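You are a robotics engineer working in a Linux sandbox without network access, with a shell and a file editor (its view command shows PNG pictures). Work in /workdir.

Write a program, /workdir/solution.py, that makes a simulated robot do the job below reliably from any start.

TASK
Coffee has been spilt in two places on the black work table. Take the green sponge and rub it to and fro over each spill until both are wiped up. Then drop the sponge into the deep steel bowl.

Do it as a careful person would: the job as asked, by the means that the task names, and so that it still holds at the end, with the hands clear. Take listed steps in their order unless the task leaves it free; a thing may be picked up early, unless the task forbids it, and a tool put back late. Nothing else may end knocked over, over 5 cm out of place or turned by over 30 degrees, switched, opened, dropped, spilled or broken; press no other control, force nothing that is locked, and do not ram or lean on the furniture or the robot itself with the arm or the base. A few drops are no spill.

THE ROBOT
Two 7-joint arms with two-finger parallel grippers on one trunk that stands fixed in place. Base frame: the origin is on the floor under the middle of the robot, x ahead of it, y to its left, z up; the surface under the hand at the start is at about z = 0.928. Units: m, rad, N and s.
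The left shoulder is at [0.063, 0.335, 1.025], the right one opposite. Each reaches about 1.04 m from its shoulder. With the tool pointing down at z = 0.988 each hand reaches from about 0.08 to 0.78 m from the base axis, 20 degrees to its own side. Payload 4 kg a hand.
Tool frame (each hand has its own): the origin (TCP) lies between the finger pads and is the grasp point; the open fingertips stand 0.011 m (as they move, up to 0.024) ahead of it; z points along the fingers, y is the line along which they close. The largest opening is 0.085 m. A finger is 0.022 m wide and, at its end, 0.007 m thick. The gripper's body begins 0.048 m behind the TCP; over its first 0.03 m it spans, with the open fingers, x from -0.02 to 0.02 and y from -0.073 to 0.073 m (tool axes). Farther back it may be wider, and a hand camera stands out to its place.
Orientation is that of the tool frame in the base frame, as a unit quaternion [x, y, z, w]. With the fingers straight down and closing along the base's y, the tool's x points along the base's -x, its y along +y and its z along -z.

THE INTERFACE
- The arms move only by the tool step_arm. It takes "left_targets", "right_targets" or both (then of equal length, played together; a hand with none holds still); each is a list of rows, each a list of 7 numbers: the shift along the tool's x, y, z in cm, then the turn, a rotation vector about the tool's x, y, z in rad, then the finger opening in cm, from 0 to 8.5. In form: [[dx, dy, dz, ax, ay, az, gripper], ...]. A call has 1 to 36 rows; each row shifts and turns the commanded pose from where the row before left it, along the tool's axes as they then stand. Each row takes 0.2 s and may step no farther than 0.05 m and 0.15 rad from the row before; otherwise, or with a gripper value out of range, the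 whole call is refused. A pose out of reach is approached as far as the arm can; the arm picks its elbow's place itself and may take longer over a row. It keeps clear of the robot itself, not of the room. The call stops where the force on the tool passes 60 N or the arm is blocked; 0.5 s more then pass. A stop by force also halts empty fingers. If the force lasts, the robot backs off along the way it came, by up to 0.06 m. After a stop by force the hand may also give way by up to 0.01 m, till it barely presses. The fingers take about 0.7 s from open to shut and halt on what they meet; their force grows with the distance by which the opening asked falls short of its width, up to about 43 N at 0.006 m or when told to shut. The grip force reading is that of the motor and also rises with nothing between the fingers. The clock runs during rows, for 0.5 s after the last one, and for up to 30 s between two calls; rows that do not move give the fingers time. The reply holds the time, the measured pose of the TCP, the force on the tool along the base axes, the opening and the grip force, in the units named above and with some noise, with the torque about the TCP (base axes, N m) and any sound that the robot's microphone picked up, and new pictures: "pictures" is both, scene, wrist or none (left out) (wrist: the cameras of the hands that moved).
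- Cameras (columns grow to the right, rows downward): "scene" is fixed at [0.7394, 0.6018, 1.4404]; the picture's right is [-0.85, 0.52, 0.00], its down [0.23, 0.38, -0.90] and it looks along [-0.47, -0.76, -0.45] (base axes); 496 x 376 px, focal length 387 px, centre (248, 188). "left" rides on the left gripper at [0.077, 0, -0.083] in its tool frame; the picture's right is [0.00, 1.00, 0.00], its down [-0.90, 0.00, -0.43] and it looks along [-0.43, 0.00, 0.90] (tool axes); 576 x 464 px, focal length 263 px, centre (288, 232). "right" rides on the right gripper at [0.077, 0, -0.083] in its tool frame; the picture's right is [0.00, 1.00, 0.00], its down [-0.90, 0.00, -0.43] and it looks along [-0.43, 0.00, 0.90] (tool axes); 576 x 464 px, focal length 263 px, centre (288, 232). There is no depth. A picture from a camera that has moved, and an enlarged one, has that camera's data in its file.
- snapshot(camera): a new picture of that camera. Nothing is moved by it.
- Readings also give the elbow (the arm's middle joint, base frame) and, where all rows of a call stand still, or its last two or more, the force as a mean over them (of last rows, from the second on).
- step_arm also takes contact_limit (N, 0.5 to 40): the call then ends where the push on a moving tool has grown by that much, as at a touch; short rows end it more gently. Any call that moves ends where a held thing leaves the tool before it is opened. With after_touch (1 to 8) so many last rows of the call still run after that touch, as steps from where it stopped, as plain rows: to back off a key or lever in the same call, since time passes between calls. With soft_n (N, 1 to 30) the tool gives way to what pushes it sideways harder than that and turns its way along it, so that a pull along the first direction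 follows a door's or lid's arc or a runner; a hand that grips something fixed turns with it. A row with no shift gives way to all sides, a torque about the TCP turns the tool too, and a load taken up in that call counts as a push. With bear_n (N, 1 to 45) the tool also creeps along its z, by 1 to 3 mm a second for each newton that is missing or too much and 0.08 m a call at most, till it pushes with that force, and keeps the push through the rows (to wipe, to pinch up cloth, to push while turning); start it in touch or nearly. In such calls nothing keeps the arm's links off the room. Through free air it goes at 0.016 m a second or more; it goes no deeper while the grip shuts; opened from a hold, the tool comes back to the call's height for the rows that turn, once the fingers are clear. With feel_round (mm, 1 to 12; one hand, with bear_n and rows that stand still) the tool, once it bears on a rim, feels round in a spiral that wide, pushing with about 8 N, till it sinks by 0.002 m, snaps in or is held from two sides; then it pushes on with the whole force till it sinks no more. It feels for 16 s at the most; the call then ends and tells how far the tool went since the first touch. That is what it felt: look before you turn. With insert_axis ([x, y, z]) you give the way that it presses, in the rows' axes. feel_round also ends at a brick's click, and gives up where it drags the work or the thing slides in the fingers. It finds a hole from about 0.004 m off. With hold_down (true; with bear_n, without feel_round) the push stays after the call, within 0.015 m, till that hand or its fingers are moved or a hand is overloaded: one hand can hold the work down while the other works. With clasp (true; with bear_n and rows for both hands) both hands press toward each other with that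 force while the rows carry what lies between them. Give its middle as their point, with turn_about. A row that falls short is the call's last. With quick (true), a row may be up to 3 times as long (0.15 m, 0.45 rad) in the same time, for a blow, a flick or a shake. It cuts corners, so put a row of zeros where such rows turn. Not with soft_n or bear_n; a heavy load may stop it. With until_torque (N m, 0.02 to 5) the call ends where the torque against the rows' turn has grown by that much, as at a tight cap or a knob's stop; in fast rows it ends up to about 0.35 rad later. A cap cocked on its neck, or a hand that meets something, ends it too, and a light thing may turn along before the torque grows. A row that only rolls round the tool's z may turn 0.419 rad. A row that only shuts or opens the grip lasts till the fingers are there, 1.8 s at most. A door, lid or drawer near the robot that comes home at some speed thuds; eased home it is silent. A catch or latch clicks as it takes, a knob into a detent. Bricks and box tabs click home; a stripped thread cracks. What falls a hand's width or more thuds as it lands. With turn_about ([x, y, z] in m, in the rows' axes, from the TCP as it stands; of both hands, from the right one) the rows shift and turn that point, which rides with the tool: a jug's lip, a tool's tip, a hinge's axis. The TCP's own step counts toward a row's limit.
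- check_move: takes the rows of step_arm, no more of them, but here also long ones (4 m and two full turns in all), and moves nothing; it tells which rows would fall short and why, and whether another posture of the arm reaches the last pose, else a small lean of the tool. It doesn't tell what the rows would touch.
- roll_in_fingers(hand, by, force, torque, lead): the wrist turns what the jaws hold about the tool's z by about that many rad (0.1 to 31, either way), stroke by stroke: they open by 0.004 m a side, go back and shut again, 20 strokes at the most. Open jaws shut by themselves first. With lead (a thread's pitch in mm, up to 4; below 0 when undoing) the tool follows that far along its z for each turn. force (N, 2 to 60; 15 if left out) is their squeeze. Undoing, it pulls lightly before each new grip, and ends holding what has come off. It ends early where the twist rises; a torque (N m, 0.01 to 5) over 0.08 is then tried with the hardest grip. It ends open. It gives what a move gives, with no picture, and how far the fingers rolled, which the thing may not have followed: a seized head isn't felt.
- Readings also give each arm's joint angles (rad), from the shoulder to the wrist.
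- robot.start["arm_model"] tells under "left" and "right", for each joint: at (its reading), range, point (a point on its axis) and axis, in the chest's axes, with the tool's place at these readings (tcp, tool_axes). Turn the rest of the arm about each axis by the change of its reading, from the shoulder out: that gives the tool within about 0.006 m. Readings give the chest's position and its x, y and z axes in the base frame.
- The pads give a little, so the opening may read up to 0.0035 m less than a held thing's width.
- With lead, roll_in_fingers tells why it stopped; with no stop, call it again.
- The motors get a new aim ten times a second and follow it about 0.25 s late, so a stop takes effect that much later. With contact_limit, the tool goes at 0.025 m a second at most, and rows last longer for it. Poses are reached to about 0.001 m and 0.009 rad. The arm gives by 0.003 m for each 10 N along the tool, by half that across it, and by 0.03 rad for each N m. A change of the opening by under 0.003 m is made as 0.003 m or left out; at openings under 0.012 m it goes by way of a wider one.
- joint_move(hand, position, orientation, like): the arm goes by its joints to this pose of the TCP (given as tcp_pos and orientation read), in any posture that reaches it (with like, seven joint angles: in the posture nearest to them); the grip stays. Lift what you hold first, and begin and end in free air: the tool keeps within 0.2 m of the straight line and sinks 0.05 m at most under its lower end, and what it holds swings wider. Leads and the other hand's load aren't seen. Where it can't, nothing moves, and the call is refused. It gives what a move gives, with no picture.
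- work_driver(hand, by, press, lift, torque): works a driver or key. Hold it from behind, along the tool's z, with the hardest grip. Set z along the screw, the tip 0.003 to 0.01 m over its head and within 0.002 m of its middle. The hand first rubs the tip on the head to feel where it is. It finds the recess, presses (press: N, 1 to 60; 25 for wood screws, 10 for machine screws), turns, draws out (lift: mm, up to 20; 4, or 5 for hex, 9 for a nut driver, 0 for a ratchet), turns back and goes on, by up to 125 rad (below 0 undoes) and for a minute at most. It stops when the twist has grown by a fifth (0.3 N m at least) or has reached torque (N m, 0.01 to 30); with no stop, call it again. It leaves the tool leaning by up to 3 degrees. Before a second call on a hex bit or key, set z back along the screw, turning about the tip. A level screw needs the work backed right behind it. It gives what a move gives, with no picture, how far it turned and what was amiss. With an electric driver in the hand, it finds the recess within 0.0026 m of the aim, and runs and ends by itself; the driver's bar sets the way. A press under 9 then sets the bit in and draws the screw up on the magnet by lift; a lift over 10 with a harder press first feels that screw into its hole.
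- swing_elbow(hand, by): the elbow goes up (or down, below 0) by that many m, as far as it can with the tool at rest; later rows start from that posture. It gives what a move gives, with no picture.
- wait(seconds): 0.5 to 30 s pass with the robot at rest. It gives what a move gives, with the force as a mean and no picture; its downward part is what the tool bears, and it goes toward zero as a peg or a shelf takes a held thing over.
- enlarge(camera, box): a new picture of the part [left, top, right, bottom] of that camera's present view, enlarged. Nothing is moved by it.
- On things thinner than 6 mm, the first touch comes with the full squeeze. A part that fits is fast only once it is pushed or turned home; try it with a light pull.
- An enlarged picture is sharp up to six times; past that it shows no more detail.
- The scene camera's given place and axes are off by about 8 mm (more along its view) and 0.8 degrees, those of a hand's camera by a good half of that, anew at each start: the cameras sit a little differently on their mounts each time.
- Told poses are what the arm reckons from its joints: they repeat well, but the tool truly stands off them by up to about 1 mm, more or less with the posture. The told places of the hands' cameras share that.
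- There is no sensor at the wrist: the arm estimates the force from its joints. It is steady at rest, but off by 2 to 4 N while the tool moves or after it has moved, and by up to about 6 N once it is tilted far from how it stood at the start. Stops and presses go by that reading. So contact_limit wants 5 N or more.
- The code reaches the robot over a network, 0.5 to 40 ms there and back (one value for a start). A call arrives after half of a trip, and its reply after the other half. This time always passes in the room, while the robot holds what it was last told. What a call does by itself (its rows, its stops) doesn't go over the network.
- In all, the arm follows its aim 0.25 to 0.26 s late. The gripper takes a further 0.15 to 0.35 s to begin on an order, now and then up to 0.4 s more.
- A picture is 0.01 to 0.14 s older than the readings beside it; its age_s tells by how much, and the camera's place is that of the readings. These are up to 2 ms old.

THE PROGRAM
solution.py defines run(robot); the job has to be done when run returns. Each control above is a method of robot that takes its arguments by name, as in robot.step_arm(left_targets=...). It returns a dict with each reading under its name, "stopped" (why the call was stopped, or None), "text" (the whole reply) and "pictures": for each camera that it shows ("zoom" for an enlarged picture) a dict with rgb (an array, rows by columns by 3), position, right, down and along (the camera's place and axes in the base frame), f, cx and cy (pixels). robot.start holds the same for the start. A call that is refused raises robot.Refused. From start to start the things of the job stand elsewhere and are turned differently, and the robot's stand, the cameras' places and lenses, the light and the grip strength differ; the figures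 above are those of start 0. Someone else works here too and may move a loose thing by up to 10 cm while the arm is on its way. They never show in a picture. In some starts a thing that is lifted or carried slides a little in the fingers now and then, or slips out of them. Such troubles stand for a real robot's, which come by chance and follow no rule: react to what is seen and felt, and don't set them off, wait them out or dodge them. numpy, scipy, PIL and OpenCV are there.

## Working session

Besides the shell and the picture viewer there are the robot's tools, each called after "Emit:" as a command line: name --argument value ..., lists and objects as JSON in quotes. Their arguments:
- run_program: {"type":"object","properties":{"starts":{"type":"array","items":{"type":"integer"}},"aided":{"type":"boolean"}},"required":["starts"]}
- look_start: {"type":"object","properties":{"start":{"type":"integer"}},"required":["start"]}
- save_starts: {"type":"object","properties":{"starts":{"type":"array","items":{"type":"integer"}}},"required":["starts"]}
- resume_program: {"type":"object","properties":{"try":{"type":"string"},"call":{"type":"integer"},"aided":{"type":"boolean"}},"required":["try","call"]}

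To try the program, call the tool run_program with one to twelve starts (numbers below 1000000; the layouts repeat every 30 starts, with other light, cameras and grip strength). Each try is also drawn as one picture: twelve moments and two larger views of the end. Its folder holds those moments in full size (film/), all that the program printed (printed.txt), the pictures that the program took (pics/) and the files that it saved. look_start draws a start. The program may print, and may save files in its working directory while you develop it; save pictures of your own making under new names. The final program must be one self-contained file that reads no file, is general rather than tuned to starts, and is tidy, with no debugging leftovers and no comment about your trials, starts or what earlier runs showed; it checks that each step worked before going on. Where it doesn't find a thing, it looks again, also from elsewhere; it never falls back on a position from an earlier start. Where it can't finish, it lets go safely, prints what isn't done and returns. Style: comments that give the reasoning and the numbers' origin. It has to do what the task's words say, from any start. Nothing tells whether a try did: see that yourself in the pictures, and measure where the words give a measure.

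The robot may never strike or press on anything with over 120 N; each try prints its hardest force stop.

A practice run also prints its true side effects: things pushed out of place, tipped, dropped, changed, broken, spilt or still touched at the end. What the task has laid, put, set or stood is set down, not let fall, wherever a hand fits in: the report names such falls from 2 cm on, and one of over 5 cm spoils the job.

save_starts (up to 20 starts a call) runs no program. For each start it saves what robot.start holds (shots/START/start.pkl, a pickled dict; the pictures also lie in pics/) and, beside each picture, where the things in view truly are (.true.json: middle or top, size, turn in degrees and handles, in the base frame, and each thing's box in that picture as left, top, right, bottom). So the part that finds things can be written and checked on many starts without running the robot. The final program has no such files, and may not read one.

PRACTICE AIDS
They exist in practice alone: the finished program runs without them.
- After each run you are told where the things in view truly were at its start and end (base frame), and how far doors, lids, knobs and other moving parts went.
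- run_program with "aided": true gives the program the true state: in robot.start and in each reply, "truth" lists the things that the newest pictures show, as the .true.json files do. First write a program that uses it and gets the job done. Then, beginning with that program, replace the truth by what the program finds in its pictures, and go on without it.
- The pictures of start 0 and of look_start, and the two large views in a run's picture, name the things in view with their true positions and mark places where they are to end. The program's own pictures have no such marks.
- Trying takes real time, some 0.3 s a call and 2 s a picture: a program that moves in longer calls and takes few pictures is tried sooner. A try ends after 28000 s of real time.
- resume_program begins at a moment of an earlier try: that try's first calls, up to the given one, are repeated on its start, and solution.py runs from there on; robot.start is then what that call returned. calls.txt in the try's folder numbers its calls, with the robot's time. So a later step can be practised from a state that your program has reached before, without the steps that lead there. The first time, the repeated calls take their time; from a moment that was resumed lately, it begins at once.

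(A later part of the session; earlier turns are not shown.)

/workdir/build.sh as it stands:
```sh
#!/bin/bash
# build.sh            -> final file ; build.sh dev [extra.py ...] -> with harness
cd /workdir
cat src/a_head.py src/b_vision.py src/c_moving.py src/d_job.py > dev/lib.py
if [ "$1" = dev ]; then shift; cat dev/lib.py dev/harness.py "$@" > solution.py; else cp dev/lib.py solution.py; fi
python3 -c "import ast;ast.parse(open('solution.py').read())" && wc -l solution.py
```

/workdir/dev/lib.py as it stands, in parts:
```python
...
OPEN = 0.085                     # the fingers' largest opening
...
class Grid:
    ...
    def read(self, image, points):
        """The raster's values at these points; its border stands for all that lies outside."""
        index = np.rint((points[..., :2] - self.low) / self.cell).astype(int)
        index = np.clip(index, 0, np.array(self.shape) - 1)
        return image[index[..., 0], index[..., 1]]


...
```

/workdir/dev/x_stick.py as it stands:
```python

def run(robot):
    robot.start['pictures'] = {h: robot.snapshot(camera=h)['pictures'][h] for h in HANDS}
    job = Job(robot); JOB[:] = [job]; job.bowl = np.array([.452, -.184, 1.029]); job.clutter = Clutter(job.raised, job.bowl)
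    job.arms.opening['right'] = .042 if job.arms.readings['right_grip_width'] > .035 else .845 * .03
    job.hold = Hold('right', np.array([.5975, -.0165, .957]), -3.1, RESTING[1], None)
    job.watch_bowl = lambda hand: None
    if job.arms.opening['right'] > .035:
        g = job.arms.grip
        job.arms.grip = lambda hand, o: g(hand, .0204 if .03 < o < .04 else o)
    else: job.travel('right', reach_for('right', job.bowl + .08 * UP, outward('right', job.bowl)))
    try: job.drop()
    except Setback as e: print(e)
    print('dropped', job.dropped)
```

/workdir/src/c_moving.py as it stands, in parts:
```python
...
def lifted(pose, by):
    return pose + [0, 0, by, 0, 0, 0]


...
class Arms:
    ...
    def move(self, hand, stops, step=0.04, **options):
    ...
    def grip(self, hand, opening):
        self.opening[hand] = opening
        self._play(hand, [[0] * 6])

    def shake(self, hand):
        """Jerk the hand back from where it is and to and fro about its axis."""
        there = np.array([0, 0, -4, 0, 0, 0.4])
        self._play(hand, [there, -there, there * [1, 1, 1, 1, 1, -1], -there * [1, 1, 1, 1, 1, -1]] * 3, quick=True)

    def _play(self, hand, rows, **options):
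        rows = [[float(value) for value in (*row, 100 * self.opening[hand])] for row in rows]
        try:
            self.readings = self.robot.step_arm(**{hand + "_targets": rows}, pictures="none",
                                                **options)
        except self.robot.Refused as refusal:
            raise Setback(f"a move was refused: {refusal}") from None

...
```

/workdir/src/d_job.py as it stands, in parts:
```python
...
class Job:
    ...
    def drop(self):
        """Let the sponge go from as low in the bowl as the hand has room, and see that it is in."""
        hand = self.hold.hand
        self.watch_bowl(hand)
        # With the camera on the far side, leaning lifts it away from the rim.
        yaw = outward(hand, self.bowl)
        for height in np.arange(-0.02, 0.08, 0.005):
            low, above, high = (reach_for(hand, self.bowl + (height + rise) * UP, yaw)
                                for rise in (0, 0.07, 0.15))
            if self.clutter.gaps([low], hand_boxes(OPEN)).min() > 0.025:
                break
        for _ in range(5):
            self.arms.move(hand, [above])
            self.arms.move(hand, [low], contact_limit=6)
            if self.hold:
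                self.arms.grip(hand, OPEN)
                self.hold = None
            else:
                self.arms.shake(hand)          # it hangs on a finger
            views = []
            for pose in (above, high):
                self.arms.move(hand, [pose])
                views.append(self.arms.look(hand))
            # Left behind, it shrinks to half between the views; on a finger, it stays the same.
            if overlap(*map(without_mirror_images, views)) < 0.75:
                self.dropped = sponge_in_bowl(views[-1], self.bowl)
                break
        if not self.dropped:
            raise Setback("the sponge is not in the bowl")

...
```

```bash
cd /workdir && for d in runs/023_*; do echo $d; cut -c1-150 $d/log.txt; done
```

```text
runs/023_start70
drop 284.9 r 1 [ 0.4521 -0.1844  1.1032  0.3642  0.0007 -0.0039] F [0.4, -0.3, -1.9] w 0.0416 0.0 q [0.431, 1.398, -0.105, 1.51, 0.117]  
drop 288.2 r 2 [ 0.4519 -0.184   1.0344  0.374  -0.005   0.0051] F [0.6, -0.1, -0.5] w 0.0416 0.0 q [0.41, 1.573, -0.115, 1.311, 0.138]  
drop 290.1 r 1 [ 0.4517 -0.1833  1.034   0.372   0.0025  0.0086] F [0.3, -0.9, -1.3] w 0.0848 0.0 q [0.41, 1.573, -0.122, 1.311, 0.141]  
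drop 291.0 r 2 [ 0.4511 -0.1845  1.1042  0.372  -0.0032 -0.0047] F [0.8, 0.6, -3.1] w 0.0848 0.1 q [0.445, 1.396, -0.103, 1.513, 0.126]  
drop 293.2 r 3 [ 0.4528 -0.1839  1.1844  0.372  -0.0032 -0.0047] F [0.6, -0.1, -2.8] w 0.0848 0.0 q [0.442, 1.117, -0.112, 1.775, 0.124]  
DROPIOU 0.98 12451 12337
drop 295.5 r 3 [ 0.4515 -0.1833  1.104   0.372   0.0039  0.0007] F [-0.4, -0.4, -0.4] w 0.0848 0.0 q [0.415, 1.391, -0.105, 1.517, 0.122]  
drop 298.8 r 2 [ 0.4529 -0.1843  1.0339  0.3638  0.002   0.0004] F [-0.3, 0.8, -0.9] w 0.0848 0.1 q [0.447, 1.578, -0.131, 1.304, 0.145]  
drop 303.3 r 12 [ 0.4531 -0.1841  1.0344  0.3681  0.      0.    ] F [0.4, -1.1, 0.2] w 0.0848 0.1 q [0.77, 1.585, -0.232, 1.325, 0.258]  
drop 304.2 r 2 [ 0.4518 -0.1843  1.104   0.3681  0.0004 -0.002 ] F [-1.2, 0.3, -1.1] w 0.0848 0.1 q [0.763, 1.401, -0.197, 1.529, 0.216]  
drop 306.5 r 3 [ 0.4514 -0.1846  1.184   0.3681  0.0004 -0.002 ] F [-0.3, 0.1, -2.0] w 0.0848 0.0 q [0.752, 1.129, -0.204, 1.789, 0.208]  
DROPIOU 0.98 12469 12401
drop 308.5 r 2 [ 0.452  -0.1828  1.1039  0.3681 -0.0004  0.002 ] F [0.4, -0.7, -1.0] w 0.0848 0.1 q [0.766, 1.396, -0.201, 1.536, 0.218]  
drop 311.8 r 2 [ 0.4524 -0.1849  1.0352  0.3763 -0.0023  0.0016] F [0.1, 0.5, -1.2] w 0.0848 0.0 q [0.766, 1.583, -0.229, 1.328, 0.264]  
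drop 316.1 r 12 [ 0.4525 -0.1846  1.0343  0.3763  0.0023 -0.0016] F [-0.2, 0.3, -1.5] w 0.0848 0.0 q [0.773, 1.588, -0.232, 1.321, 0.267]  
drop 317.1 r 2 [ 0.452  -0.1832  1.1043  0.3701 -0.0016 -0.0023] F [0.2, -0.7, -2.4] w 0.0848 0.1 q [0.766, 1.4, -0.195, 1.531, 0.216]  
drop 319.1 r 2 [ 0.452  -0.1841  1.1842  0.3701 -0.0016 -0.0023] F [-0.1, -0.7, -2.8] w 0.0848 0.0 q [0.798, 1.126, -0.218, 1.794, 0.223]  
DROPIOU 0.97 12431 12428
drop 321.1 r 2 [ 0.4521 -0.1839  1.1038  0.3701 -0.002  -0.0004] F [-0.4, -0.1, -0.8] w 0.0848 0.0 q [0.766, 1.4, -0.197, 1.531, 0.218]  
drop 324.5 r 2 [ 0.4525 -0.1842  1.0337  0.3701  0.0059  0.0011] F [0.8, -0.5, -1.5] w 0.0848 0.0 q [0.768, 1.588, -0.237, 1.321, 0.262]  
drop 328.8 r 12 [ 0.4517 -0.1837  1.034   0.3661  0.0055  0.0031] F [-0.4, -0.1, -1.2] w 0.0848 0.0 q [0.789, 1.59, -0.243, 1.325, 0.265]  
drop 329.8 r 2 [ 0.4521 -0.1836  1.1043  0.3763 -0.0048 -0.007 ] F [0.0, 0.2, -1.7] w 0.0848 0.1 q [0.782, 1.405, -0.195, 1.524, 0.223]  
drop 331.8 r 2 [ 0.4516 -0.1846  1.1843  0.3661  0.0031 -0.0055] F [-0.1, -0.2, -2.0] w 0.0848 0.0 q [0.771, 1.134, -0.209, 1.784, 0.211]  
DROPIOU 0.98 12361 12341
drop 333.9 r 2 [ 0.453  -0.1842  1.1035  0.3744  0.0016  0.0023] F [0.4, -0.4, -0.4] w 0.0848 0.0 q [0.784, 1.396, -0.208, 1.538, 0.236]  
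drop 337.2 r 2 [ 0.4511 -0.1841  1.0341  0.3661 -0.0007  0.0039] F [0.4, -0.2, -0.8] w 0.0848 0.0 q [0.787, 1.588, -0.237, 1.326, 0.262]  
drop 341.6 r 12 [ 0.4514 -0.1838  1.0344  0.3661 -0.0063  0.0009] F [0.3, -0.1, -1.4] w 0.0848 0.0 q [0.794, 1.588, -0.234, 1.326, 0.258]  
drop 342.6 r 2 [ 0.4515 -0.1843  1.1038  0.3681  0.0027 -0.0036] F [0.2, 0.6, -2.0] w 0.0848 0.0 q [0.787, 1.405, -0.204, 1.529, 0.227]  
drop 344.9 r 3 [ 0.4521 -0.1845  1.1839  0.3744  0.      0.    ] F [0.5, 0.9, -1.1] w 0.0848 0.0 q [0.813, 1.126, -0.227, 1.796, 0.236]  
DROPIOU 0.97 12367 12243
SETBACK in drop the sponge is not in the bowl
drop cpu 0.6
```

```bash
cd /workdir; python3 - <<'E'
p='src/d_job.py'; s=open(p).read()
s=s.replace('''            if self.hold:
                self.arms.grip(hand, OPEN)
                self.hold = None
            else:
                self.arms.shake(hand)          # it hangs on a finger
''','''            if not self.hold:
                # It hangs on a finger. Narrowed, the hand goes deep enough to rub it off in the bowl.
                self.arms.grip(hand, ajar)
                deep = lifted(low, -0.03)
                with contextlib.suppress(Setback):
                    self.arms.move(hand, [deep, deep + [0, 0, 0, 0.5, 0, 0], deep], contact_limit=6)
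                self.arms.move(hand, [low])
            self.arms.grip(hand, OPEN)
            self.hold = None
''')
s=s.replace('''        for _ in range(5):
            self.arms.move(hand, [above])''','''        ajar = self.hold.size[1] + 0.012
        for _ in range(5):
            self.arms.move(hand, [above])''')
open(p,'w').write(s)
p='src/c_moving.py'; s=open(p).read()
a=s.index("    def shake(self, hand):"); b=s.index("    def _play(self")
s=s[:a]+s[b:]
open(p,'w').write(s)
p='dev/x_stick.py'; s=open(p).read()
a=s.index("    if job.arms.opening['right'] > .035:"); b=s.index("    try: job.drop()")
s=s[:a]+s[b:]
open(p,'w').write(s)
E
./build.sh dev dev/x_stick.py
```

```text
988 solution.py
```

Emit:
resume_program --try "014_start70" --call 158

```text
start 70: the program ran to its end; ended at 310 s after 23 calls; force stops 0; side effects: none; picture: runs/024_start70/film.png
truly, at the start (base frame, m): green sponge middle [0.62, 0.2, 0.943]; deep steel bowl middle [0.452, -0.18, 0.978], turned 61.0 degrees; brass pestle middle [0.625, -0.115, 0.998], turned -90.0 degrees; cream jug middle [0.672, 0.071, 0.978], turned 110.0 degrees; brass mortar middle [0.69, -0.21, 0.964], turned -90.0 degrees
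truly, at the end (base frame, m): green sponge middle [0.458, -0.194, 0.962]; deep steel bowl middle [0.452, -0.18, 0.978], turned 61.0 degrees; brass pestle middle [0.625, -0.115, 0.998], turned -90.0 degrees; brass mortar middle [0.69, -0.21, 0.964], turned -90.0 degrees; sour cherry middle [0.643, -0.349, 0.942], turned -90.0 degrees; sour cherry middle [0.643, -0.372, 0.942], turned -90.0 degrees; sour cherry middle [0.666, -0.349, 0.942], turned -90.0 degrees; saucer middle [0.655, -0.36, 0.937], turned -90.0 degrees; sour cherry middle [0.666, -0.372, 0.942], turned -90.0 degrees; dried lime middle [0.746, -0.087, 0.942], turned -90.0 degrees; cream jug middle [0.672, 0.071, 0.978], turned 110.0 degrees; dried lime middle [0.789, -0.085, 0.942], turned -90.0 degrees
dropped True
```

```bash
cd /workdir && for d in runs/024_*; do echo $d; cut -c1-110 $d/log.txt | head -24; grep -c DROPIOU $d/log.txt; done
```

```text
runs/024_start70
drop 284.9 r 1 [ 0.4519 -0.1837  1.1033  0.3638  0.0007 -0.0039] F [0.7, -0.5, -2.2] w 0.0416 0.0 q [0.431, 1.
drop 288.2 r 2 [ 0.452  -0.1846  1.0344  0.374  -0.002  -0.0004] F [0.6, 0.0, -0.7] w 0.0416 0.0 q [0.41, 1.57
drop 290.1 r 1 [ 0.4518 -0.184   1.034   0.372   0.0059  0.0011] F [0.3, -0.8, -1.4] w 0.0848 0.0 q [0.41, 1.5
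drop 291.0 r 2 [ 0.452  -0.1843  1.1045  0.372  -0.007   0.0048] F [0.7, 0.2, -3.0] w 0.0848 0.0 q [0.456, 1.3
drop 293.3 r 3 [ 0.4517 -0.1837  1.1844  0.372   0.0027 -0.0036] F [0.3, 0.0, -2.7] w 0.0848 0.0 q [0.45, 1.12
DROPIOU 0.98 12414 12379
drop 295.5 r 3 [ 0.4525 -0.1841  1.1037  0.372   0.002   0.0004] F [-0.5, -0.6, -0.2] w 0.0848 0.1 q [0.428, 1
drop 298.9 r 2 [ 0.4521 -0.1842  1.0341  0.3661 -0.0055 -0.0031] F [-0.2, 1.0, -0.9] w 0.0848 0.1 q [0.454, 1.
drop 300.4 r 1 [ 0.4522 -0.1842  1.034   0.3642 -0.0055 -0.0031] F [-0.1, 0.9, -0.9] w 0.0419 0.1 q [0.454, 1.
drop 303.8 r 9 [ 0.4521 -0.1836  1.0044  0.372   0.0055  0.0031] F [0.9, -1.5, -0.1] w 0.0419 0.6 q [0.415, 1.
drop 304.5 r 1 [ 0.4508 -0.184   1.0347  0.374  -0.0016 -0.0023] F [-0.2, 0.3, -1.9] w 0.0419 0.0 q [0.415, 1.
drop 306.1 r 1 [ 0.4509 -0.1839  1.034   0.374  -0.0036 -0.0027] F [-0.2, -0.2, -1.3] w 0.0851 0.1 q [0.414, 1
drop 307.0 r 2 [ 0.4526 -0.1848  1.1046  0.3642 -0.0012 -0.0043] F [0.5, -0.6, -1.4] w 0.0851 0.1 q [0.457, 1.
drop 309.4 r 3 [ 0.4521 -0.1841  1.1841  0.374   0.0036  0.0027] F [-0.2, -0.7, -1.0] w 0.0851 0.1 q [0.452, 1
DROPIOU 0.46 6001 3684
drop cpu 0.3
2
```

```bash
cd /workdir; ls; cat build.sh; wc -l src/*.py; cat src/a_head.py src/b_vision.py
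```

```text
build.sh
dev
pics
runs
shots
solution.py
src
start0
#!/bin/bash
# build.sh            -> final file ; build.sh dev [extra.py ...] -> with harness
cd /workdir
cat src/a_head.py src/b_vision.py src/c_moving.py src/d_job.py > dev/lib.py
if [ "$1" = dev ]; then shift; cat dev/lib.py dev/harness.py "$@" > solution.py; else cp dev/lib.py solution.py; fi
python3 -c "import ast;ast.parse(open('solution.py').read())" && wc -l solution.py
  120 src/a_head.py
  262 src/b_vision.py
  146 src/c_moving.py
  379 src/d_job.py
  907 total
"""Wipe two coffee spills off the table with the sponge, then drop the sponge into the bowl.

Everything is found with the hand cameras: they are closer and better aligned than the scene
camera. Lengths are in m and angles in rad, in the base frame unless said otherwise.
"""
import contextlib
import functools
import itertools
from collections import namedtuple

import cv2
import numpy as np
from scipy.optimize import least_squares
from scipy.spatial import cKDTree
from scipy.spatial.transform import Rotation

TABLE = 0.928                    # height of the work surface, from the task's description
SPONGE = (0.087, 0.058, 0.030)   # length, width and thickness of the sponge
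BOWL_RADIUS, BOWL_HEIGHT = 0.085, 0.101
OPEN = 0.085                     # the fingers' largest opening
CAMERA = (0.077, 0.0, -0.083)    # a hand's camera in its tool frame
HANDS = ("left", "right")
OTHER = {"left": "right", "right": "left"}
SIDE = {"left": 1, "right": -1}  # the sign of y on that hand's side
UP = np.array([0.0, 0.0, 1.0])


# ---------------------------------------------------------------- shapes

def heading(angle):
    """Level unit vector at that angle from the base's x."""
    return np.array([np.cos(angle), np.sin(angle), 0.0])


def bearing(vector):
    return np.arctan2(vector[1], vector[0])


def wrap(angle, period=2 * np.pi):
    return (angle + period / 2) % period - period / 2


def at_height(point, z):
    return np.array([point[0], point[1], z])


def corners(box):
    """The eight corners of a box given as its spans along x, y and z."""
    return np.array(list(itertools.product(*box)))


def hand_boxes(opening):
    """The hand as boxes in the tool frame, from the gripper's data and its outline."""
    half = opening / 2
    tip = 0.024 - 0.013 * (opening / OPEN) ** 2.5      # the tips advance as the fingers shut
    boxes = [((-0.020, 0.020), (-0.073, 0.073), (-0.090, -0.048)),   # palm and outer links
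             ((-0.042, 0.042), (-0.042, 0.042), (-0.310, -0.085)),   # body and wrist
             ((0.040, 0.100), (-0.015, 0.015), (-0.120, -0.073)),    # hand camera
             ((-0.062, -0.035), (-0.018, 0.018), (-0.116, -0.074)),  # housing opposite to it
             ((0.040, 0.085), (-0.045, 0.045), (-0.170, -0.135))]    # the wrist's own housing
    for side in (-1, 1):
        boxes.append(((-0.011, 0.011), (side * half, side * (half + 0.012)), (-0.030, tip)))
        boxes.append(((-0.020, 0.020), (side * (half - 0.010), side * (half + 0.031)),
                      (-0.050, tip - 0.036)))                        # the finger's knuckle
    return boxes


def tool_pose(readings, hand):
    return (np.array(readings[hand + "_tcp_pos"]),
            Rotation.from_quat(readings[hand + "_orientation"]).as_matrix())


class Grid:
    """A level raster: rows run along the base's x and columns along its y."""

    def __init__(self, low, high, cell):
        self.low, self.cell = np.array(low[:2], float), cell
        axes = [np.arange(a, b, cell) for a, b in zip(low[:2], high[:2])]
        self.xy = np.stack(np.meshgrid(*axes, indexing="ij"), -1).astype(np.float32)
        self.shape = self.xy.shape[:2]

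    def disc(self, radius):
        size = 2 * int(round(radius / self.cell)) + 1
        return cv2.getStructuringElement(cv2.MORPH_ELLIPSE, (size, size))

    def grow(self, mask, by):
        return cv2.dilate(mask.astype(np.uint8), self.disc(by)) > 0

    def shrink(self, mask, by):
        return cv2.erode(mask.astype(np.uint8), self.disc(by)) > 0

    def read(self, image, points):
        """The raster's values at these points; its border stands for all that lies outside."""
        index = np.rint((points[..., :2] - self.low) / self.cell).astype(int)
        index = np.clip(index, 0, np.array(self.shape) - 1)
        return image[index[..., 0], index[..., 1]]


# All that either arm can reach in front of the robot.
WORKSPACE = ((0.16, -0.76), (0.92, 0.76))
FINE = Grid(*WORKSPACE, 0.002)
COARSE = Grid(*WORKSPACE, 0.005)


def blobs(mask, least):
    """The connected parts of a mask that have at least so many cells."""
    count, labels, stats, _ = cv2.connectedComponentsWithStats(mask.astype(np.uint8))
    return [labels == i for i in range(1, count) if stats[i, cv2.CC_STAT_AREA] >= least]


def overlap(a, b):
    """What two masks share, as a part of what they cover together."""
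    return np.count_nonzero(a & b) / max(np.count_nonzero(a | b), 1)


def middle_of(mask):
    """The middle of a patch of the table that is given as a mask on the fine grid."""
    return at_height(FINE.xy[mask].mean(0), TABLE)


# ---------------------------------------------------------------- seeing

class View:
    """A hand camera's picture, with the pixels that the robot's hands hide masked out."""

    def __init__(self, picture, readings):
        self.place = np.array(picture["position"], float)
        self.axes = np.array([picture["right"], picture["down"], picture["along"]], float)
        self.f = picture["f"]
        self.centre = np.array([picture["cx"], picture["cy"]]) - 0.5
        self.rgb = cv2.GaussianBlur(picture["rgb"].astype(np.float32), (0, 0), 0.7)
        hidden = np.zeros(self.rgb.shape[:2], np.uint8)
        for hand in HANDS:
            tcp, axes = tool_pose(readings, hand)
            for box in hand_boxes(readings[hand + "_grip_width"]):
                pixels, depth = self.project(tcp + corners(box) @ axes.T)
                if depth.min() > 0.01:
                    cv2.fillConvexPoly(hidden, cv2.convexHull(pixels.astype(np.int32)), 1)
        # A camera sits some 4 mm off its told place: 8 px at the fingers' distance.
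        self.clear = cv2.dilate(hidden, np.ones((17, 17), np.uint8)) == 0
        self.grey = self._balance()

    def patches(self):
        return coffee_patches(self)

    def _balance(self):
        """Take out the colour cast: the black table is neutral. Returns its brightness."""
        image, seen = self.on_plane(self.rgb, Grid(*WORKSPACE, 0.008), TABLE)
        sample = image[seen] + 1
        sample = sample[np.ptp(sample, axis=1) < 0.3 * sample.max(1)]
        if len(sample) < 50:
            return 60.0
        level = sample.mean(1)
        darker = level <= np.percentile(level, 60)     # leaves out floor, glare and crockery
        self.rgb /= np.median(sample[darker] / level[darker, None], axis=0)
        return float(np.median(level[darker]))

    def project(self, points):
        local = (points - self.place) @ self.axes.T
        depth = local[..., 2]
        return self.centre + self.f * local[..., :2] / np.maximum(depth, 1e-3)[..., None], depth

    def hit(self, pixel, z):
        """Where the ray through a pixel meets the level plane at z."""
        ray = np.append((pixel - self.centre) / self.f, 1) @ self.axes
        return self.place + ray * (z - self.place[2]) / min(ray[2], -1e-3)

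    def on_plane(self, image, grid, z):
        """The image as seen from above if all of it lay at height z, and which cells it shows."""
        points = np.dstack([grid.xy, np.full(grid.shape, z, np.float32)])
        pixels = self.project(points)[0].astype(np.float32)
        seen = cv2.remap(self.clear.astype(np.uint8), pixels, None, cv2.INTER_NEAREST) > 0
        return cv2.remap(image, pixels, None, cv2.INTER_LINEAR,
                         borderMode=cv2.BORDER_REPLICATE), seen

    def open_cells(self, grid, z):
        """The cells of a level plane that neither a hand nor the sponge hides, with a margin."""
        sponge, seen = self.on_plane(self.green().astype(np.float32), grid, z)
        return grid.shrink(seen & (sponge < 0.5), 0.006)

    def green(self):
        """The sponge's colour. Teal has more blue, and its darkest mirror images lack red."""
        r, g, b = np.moveaxis(self.rgb, -1, 0)
        mask = (g > 1.22 * r + 4) & (g > 1.15 * b + 4) & (r > 0.33 * g) & (g > 0.6 * self.grey)
        return cv2.morphologyEx(mask.astype(np.uint8), cv2.MORPH_OPEN, np.ones((3, 3))) > 0

    def brown(self):
        """Red over blue as a share of the brightness: 0 on the table, 0.1 to 0.3 on coffee."""
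        rgb = cv2.GaussianBlur(self.rgb, (0, 0), 1.0)
        return (rgb[..., 0] - rgb[..., 2]) / (rgb.sum(-1) + 15)


# size is (longer level edge, shorter level edge, height); yaw is that of the longer edge.
Sponge = namedtuple("Sponge", "centre yaw size misfit whole")
RESTING = (SPONGE, (SPONGE[0], SPONGE[2], SPONGE[1]), (SPONGE[1], SPONGE[2], SPONGE[0]))
ROUND = np.array([heading(a)[:2] for a in np.arange(32) * np.pi / 16])


def fit_sponge(view, blob, sizes):
    """The box of one of these sizes, resting on the table, whose outline matches the blob best.

    Outlines are compared by how far they extend in each direction. Where the blob runs into a
    hand or the picture's edge, the box may extend farther.
    """
    # Blur spreads the colour outward; the true edge is where half of it is left.
    strength = view.rgb[..., 1] - view.rgb[..., ::2].mean(-1)
    blob = blob & (strength > 0.5 * cv2.dilate(strength, np.ones((7, 7), np.uint8)))
    pixels = np.argwhere(blob)[:, ::-1].astype(float)
    along = pixels @ ROUND.T
    extent = along.max(0) + 0.5
    cut = cv2.dilate(np.pad(~view.clear, 1, constant_values=True).astype(np.uint8),
                     np.ones((5, 5), np.uint8))[1:-1, 1:-1] > 0
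    ends = pixels[along.argmax(0)].astype(int)
    open_ended = cut[ends[:, 1], ends[:, 0]]
    best = None
    for size in sizes:
        box = corners([(-s / 2, s / 2) for s in size])
        guess = view.hit(pixels.mean(0), TABLE + size[2] / 2)
        scale = (guess - view.place) @ view.axes[2] / view.f

        def errors(pose):
            axes = np.array([heading(pose[2]), heading(pose[2] + np.pi / 2), UP])
            outline = view.project(at_height(pose, guess[2]) + box @ axes)[0]
            error = ((outline @ ROUND.T).max(0) - extent) * scale
            return np.where(open_ended & (error > 0), 0.05 * error, error)

        for yaw in (0, np.pi / 3, 2 * np.pi / 3):
            fit = least_squares(errors, [*guess[:2], yaw], x_scale=[0.01, 0.01, 0.3], max_nfev=25)
            # Lying flat is by far the likeliest, so another face has to fit clearly better.
            misfit = np.sqrt(np.mean(fit.fun ** 2)) + (0 if size == SPONGE else 0.001)
            if best is None or misfit < best.misfit:
                best = Sponge(at_height(fit.x, guess[2]), fit.x[2], size, misfit,
                              open_ended.mean() < 0.2)
    return best


def find_sponge(view, sizes=RESTING):
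    """The sponge as it lies on the table, or None."""
    found = []
    for blob in blobs(view.green(), 120):
        middle = view.hit(np.argwhere(blob).mean(0)[::-1], TABLE + SPONGE[2] / 2)
        area = blob.sum() * ((middle - view.place) @ view.axes[2] / view.f) ** 2
        inside = np.all(middle[:2] > WORKSPACE[0]) and np.all(middle[:2] < WORKSPACE[1])
        if inside and 0.0008 < area < 0.015:           # its faces have 17 to 50 square cm
            found.append(fit_sponge(view, blob, sizes))
    found = [sponge for sponge in found if sponge.misfit < 0.012]
    return min(found, key=lambda s: s.misfit + 0.004 * (not s.whole), default=None)


def coffee_patches(view):
    """Patches that look like a puddle of coffee, as masks on the fine grid."""
    brown, seen = view.on_plane(view.brown(), FINE, TABLE)
    colour = view.on_plane(view.rgb, FINE, TABLE)[0]
    stained = FINE.grow(FINE.shrink(seen & (brown > 0.05), 0.004), 0.004)
    patches = []
    for blob in blobs(stained, 0.001 / FINE.cell ** 2):      # 10 square cm is more than drops
        rim = FINE.grow(blob, 0.020) & ~FINE.grow(blob, 0.008)
        r, g, b = np.median(colour[blob], axis=0)
        hull = cv2.contourArea(cv2.convexHull(FINE.xy[blob])) / FINE.cell ** 2
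        if (np.mean(seen[rim] & (np.abs(brown[rim]) < 0.035)) > 0.75   # bare table lies round it
                and 0.52 * (r - b) < r - g < 0.8 * (r - b)   # redder than brass, less than fruit
                and g < 0.82 * np.median(colour[rim][:, 1])  # wet stone is darker; wood is lighter
                and blob.sum() > 0.75 * hull):               # a liquid draws itself together
            patches.append(blob)
    return patches


def find_spills(views):
    """The puddles as masks on the fine grid, those seen most often first.

    A puddle lies in the table's plane, so views from different places agree on where it is. They
    disagree on anything that stands up from the table.
    """
    patches = [(view.place, patch) for view in views for patch in view.patches]
    groups = [[(place, patch) for place, patch in patches if overlap(patch, seed) > 0.6]
              for _, seed in patches]
    spills = []
    for group in sorted(groups, key=len, reverse=True):
        places, masks = zip(*group)
        spill = np.any(masks, axis=0)
        if np.ptp(places, axis=0).max() > 0.08 and not any((spill & s).any() for s in spills):
            spills.append(spill)
    return spills


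def find_traces(view, spill):
    """What is left on and round a spill, as a mask on the fine grid."""
    brown, seen = view.on_plane(view.brown(), FINE, TABLE)[0], view.open_cells(FINE, TABLE)
    if seen[spill].mean() < 0.9:       # what is hidden is not known to be clean
        return spill
    near = FINE.grow(spill, 0.03) & seen
    brown = brown - np.median(brown[near & ~FINE.grow(spill, 0.012)])
    drops = near & (brown > 0.06)      # well above the grain, well below a puddle
    # A film is too faint for single cells, but clean stone varies by only 0.003 over a whole spill.
    return drops | spill if np.median(brown[spill & seen]) > 0.006 else drops


def find_bowl(view):
    """The middle of the bowl's rim and how sure that is (0 to 1), or None.

    Seen from above at the rim's height, the rim is a circle of known size with a sharp edge all
    along it. Each direction round a candidate votes with the edge that runs the right way there;
    edges across it vote against, which keeps marble veins and clutter from adding up.
    """
    z = TABLE + BOWL_HEIGHT
    shade = np.log(view.rgb.mean(-1) + 0.25 * view.grey)
    shade, seen = view.on_plane(shade, FINE, z)[0], view.open_cells(FINE, z)
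    dx, dy = (cv2.Sobel(shade, cv2.CV_32F, *order) / 8 for order in ((0, 1), (1, 0)))
    # The structure tensor gives the two flanks of the thin bright rim the same sign.
    xx, yy, xy = (cv2.GaussianBlur(t, (0, 0), 0.9) for t in (dx * dx, dy * dy, dx * dy))
    norm = seen / (xx + yy + 0.04 ** 2)
    u, v = np.mgrid[-48:49, -48:49] * FINE.cell
    angle = 2 * np.arctan2(v, u)

    def round_rim(image, kernel):
        return cv2.filter2D(image.astype(np.float32), -1, kernel.astype(np.float32),
                            borderType=cv2.BORDER_CONSTANT)

    scores = []
    # The rim's inner edge counts too, and an error in the camera's height scales it by up to 4 %.
    for radius in BOWL_RADIUS * np.array([0.925, 0.955, 0.985, 1.015]):
        ring = np.exp(-0.5 * ((np.hypot(u, v) - radius) / 0.0015) ** 2)
        ring /= ring.sum()
        votes = (round_rim((xx - yy) * norm, ring * np.cos(angle))
                 + round_rim(2 * xy * norm, ring * np.sin(angle)))
        # Up to a third of the rim may be hidden without loss.
        scores.append(votes / np.maximum(round_rim(seen, ring), 0.67))
    score = np.max(scores, axis=0)
    best = np.unravel_index(score.argmax(), score.shape)
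    return (at_height(FINE.xy[best], z), float(score[best])) if score[best] > 0.55 else None


def without_mirror_images(view):
    """The sponge's pixels, less its mirror images in the bowl, which have a third of its light."""
    green = np.where(view.green(), view.rgb[..., 1], 0)
    return green > 0.45 * green.max()


def sponge_in_bowl(view, bowl):
    """Whether the sponge is seen, from above, through the bowl's mouth and nowhere round it."""
    green = view.on_plane(view.green().astype(np.float32), FINE, bowl[2])[0] > 0.5
    radius = np.linalg.norm(FINE.xy[green] - bowl[:2], axis=1)
    inside = np.sum(radius < BOWL_RADIUS) * FINE.cell ** 2
    astride = np.sum((radius >= BOWL_RADIUS) & (radius < BOWL_RADIUS + 0.03)) * FINE.cell ** 2
    return bool(inside > 0.0006 and astride < 0.1 * inside)


def find_raised(views):
    """Points on whatever stands up from the table, by stereo between three close views.

    The second view is a step further along x than the first, and the third a step along y. Laid
    out on the table's plane, all agree on the table itself, while a thing at height h, seen from
    height H, shifts back by h / (H - h) of the step. Glare and the floor shift the other way.
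    """
    grid = Grid((0.0, -0.9), (1.25, 0.9), FINE.cell)   # a tall thing's image lies far behind it
    first = views[0]
    above = first.place[2] - TABLE
    # On a log scale the veins of the dark stone count as much as the edges of a white jug.
    images = [view.on_plane(70 * np.log(view.rgb / view.grey + 0.4) + 70, grid, TABLE)[0]
              .clip(0, 255).astype(np.uint8) for view in views]
    matcher = cv2.StereoSGBM_create(minDisparity=-24, numDisparities=64, blockSize=3, P1=100,
                                    P2=600, disp12MaxDiff=1, preFilterCap=31, uniquenessRatio=10,
                                    mode=cv2.STEREO_SGBM_MODE_HH)
    seen, heights = first.open_cells(grid, TABLE), []
    for axis in (0, 1):
        pair = (np.swapaxes(images[i], axis, 1).copy() for i in (0, axis + 1))
        shift = np.swapaxes(matcher.compute(*pair), axis, 1) / 16 * grid.cell
        # What shift the table itself shows comes from the errors in the camera's pose.
        on_table = shift[seen & (np.abs(shift) < 0.004)]
        shift = (shift - (np.median(on_table) if on_table.size else 0)).clip(0)
        step = (views[axis + 1].place - first.place)[axis]
        heights.append(above * shift / (shift + step))
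    height = np.mean(heights, axis=0)
    # One pixel of shift is some 15 mm of height, so nothing under twice that is believed.
    good = seen & (height > 0.03) & (np.ptp(heights, axis=0) < 0.02)
    # Chance matches are specks; a real surface gives a patch of like heights.
    millimetres = np.where(good, 1000 * height, 0).astype(np.int16)
    cv2.filterSpeckles(millimetres, 0, 60, 8)
    good = millimetres > 0
    feet = np.column_stack([grid.xy[good], np.full(good.sum(), TABLE)])
    return feet + (first.place - feet) * (height[good] / above)[:, None]
```

```bash
cd /workdir; cat src/c_moving.py
```

```text
# ---------------------------------------------------------------- moving

class Setback(Exception):
    """A step has not worked; the text says which."""


# A pose is [x, y, z, yaw, lean x, lean y]: the fingers point down with the camera's side toward
# yaw, and the hand is then tipped by the level rotation vector lean.

def pose_axes(pose):
    upright = np.column_stack([heading(pose[3]), heading(pose[3] - np.pi / 2), -UP])
    return Rotation.from_rotvec([*pose[4:], 0]).as_matrix() @ upright


def lifted(pose, by):
    return pose + [0, 0, by, 0, 0, 0]


def shoulder(hand):
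    return np.array([0.063, 0.335 * SIDE[hand], 1.025])


def outward(hand, place):
    return bearing(place[:3] - shoulder(hand))


def reach_for(hand, place, yaw, degrees=0):
    """The pose at a place, leaning away from the shoulder by so many degrees or as it has to."""
    upper_arm, forearm, wrist = 0.42, 0.314, 0.31      # lengths from the robot's arm model
    out = heading(outward(hand, place))
    for lean in np.radians(np.arange(degrees, 66)):
        arm = place - wrist * (np.sin(lean) * out - np.cos(lean) * UP) - shoulder(hand)
        span = np.linalg.norm(arm)
        if span < upper_arm + forearm - 0.02:          # short of a straight elbow
            cosine = (span ** 2 + forearm ** 2 - upper_arm ** 2) / (2 * span * forearm)
            slope = np.arcsin(arm[2] / span) - np.arccos(min(cosine, 1))
            if np.pi / 2 + slope - lean < 1.82:        # the wrist bends by 2.04 at most
                break
    return np.array([*place, yaw, *(lean * np.cross(out, UP))[:2]])


class Arms:
    """Moves one hand at a time and makes sure that it arrives."""

    def __init__(self, robot):
        self.robot, self.readings = robot, robot.start
        self.opening = dict.fromkeys(HANDS, OPEN)

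    def pose(self, hand):
        place, axes = tool_pose(self.readings, hand)
        lean = Rotation.align_vectors([axes[:, 2]], [-UP])[0]
        return np.array([*place, bearing(lean.inv().apply(axes[:, 0])), *lean.as_rotvec()[:2]])

    def twist(self, hand, pose):
        """The last joint's angle at a pose: it turns the hand against the swing of the arm."""
        now = self.pose(hand)
        turn = pose[3] - now[3] - wrap(outward(hand, pose) - outward(hand, now))
        return self.readings[hand + "_joint angles"][6] - SIDE[hand] * turn

    def route(self, hand, stops, step=0.04):
        """Poses a row apart, from where the hand is along straight lines through the stops."""
        poses = [self.pose(hand)]
        for stop in stops:
            # The last joint goes round less than once, so the long way may be the only one.
            twist, goal = self.twist(hand, stop), stop.copy()
            goal[3] += SIDE[hand] * (twist - wrap(twist))
            change = goal - poses[-1]
            turn = abs(change[3]) + np.linalg.norm(change[4:])
            count = int(max(np.linalg.norm(change[:3]) / step, turn / 0.14)) + 1
            poses.extend(np.linspace(poses[-1], goal, count + 1)[1:])
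        return poses

    def move(self, hand, stops, step=0.04, **options):
        poses = self.route(hand, stops, step)
        for first in range(0, len(poses) - 1, 36):     # a call takes 36 rows
            part = poses[first:first + 37]
            rows = []
            for a, b in zip(part, part[1:]):
                turn = Rotation.from_matrix(pose_axes(a).T @ pose_axes(b)).as_rotvec()
                rows.append([*(100 * (b - a)[:3] @ pose_axes(a)), *turn])
            self._play(hand, rows, **options)
            if self.readings["stopped"]:
                raise Setback(f"the {hand} hand was stopped: {self.readings['stopped']}")
            # A pose out of reach ends the call without being called a stop.
            miss = self.pose(hand) - part[-1]
            if np.linalg.norm(miss[:3]) > 0.01 or abs(wrap(miss[3])) > 0.1:
                raise Setback(f"the {hand} hand fell short of its goal")

    def raise_elbow(self, hand):
        """Turning the hand far swings the elbow aside, which uses up the wrist's bend."""
        if abs(self.readings[hand + "_joint angles"][4]) > 0.3:
            with contextlib.suppress(self.robot.Refused):
                self.readings = self.robot.swing_elbow(hand=hand, by=0.2)

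    def grip(self, hand, opening):
        self.opening[hand] = opening
        self._play(hand, [[0] * 6])

    def _play(self, hand, rows, **options):
        rows = [[float(value) for value in (*row, 100 * self.opening[hand])] for row in rows]
        try:
            self.readings = self.robot.step_arm(**{hand + "_targets": rows}, pictures="none",
                                                **options)
        except self.robot.Refused as refusal:
            raise Setback(f"a move was refused: {refusal}") from None

    def look(self, hand):
        # A picture is a little older than its camera's place, so the arm has to be at rest.
        self.readings = self.robot.wait(seconds=0.5)
        return View(self.robot.snapshot(camera=hand)["pictures"][hand], self.readings)

    def squeezes(self, hand):
        """Foam pushes back with 3 to 4 N; empty fingers that are not shut read next to nothing."""
        return self.readings[hand + "_grasp_force"] > 1.0


class Clutter:
    """What stands on the table, as points that the hand has to keep away from."""

    FAR = 0.04         # a gap that is ample for the errors of the cameras

    def __init__(self, raised, bowl):
        tops = [raised]
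        if bowl is not None:
            # Stereo fails on polished steel, so the bowl goes in by its known shape.
            radius = np.linalg.norm(COARSE.xy - bowl[:2], axis=-1) / BOWL_RADIUS
            inside = radius <= 1
            tops.append(np.column_stack([COARSE.xy[inside],
                                         TABLE + BOWL_HEIGHT * radius[inside] ** 3]))
        tops = np.unique(np.round(np.vstack(tops) / COARSE.cell), axis=0) * COARSE.cell
        # Whatever was seen is taken to reach down to the table.
        points = np.vstack([tops - depth * UP for depth in np.arange(0, 0.2, 0.01)])
        self.tree = cKDTree(points[points[:, 2] > TABLE])

    def gaps(self, poses, boxes):
        """For each pose, how far points spread through these boxes are from the nearest thing."""
        body = np.array([point for box in boxes for point in itertools.product(
            *(np.linspace(a, b, int(abs(b - a) / 0.02) + 2) for a, b in box))])
        points = np.array([pose[:3] + body @ pose_axes(pose).T for pose in poses])
        return np.minimum(self.tree.query(points, distance_upper_bound=self.FAR)[0], self.FAR)

    def crowding(self, poses, boxes):
        """0 with ample room all the way; each point that would touch something adds 1."""
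        return ((1 - self.gaps(poses, boxes) / self.FAR) ** 3).sum(1).max()
```

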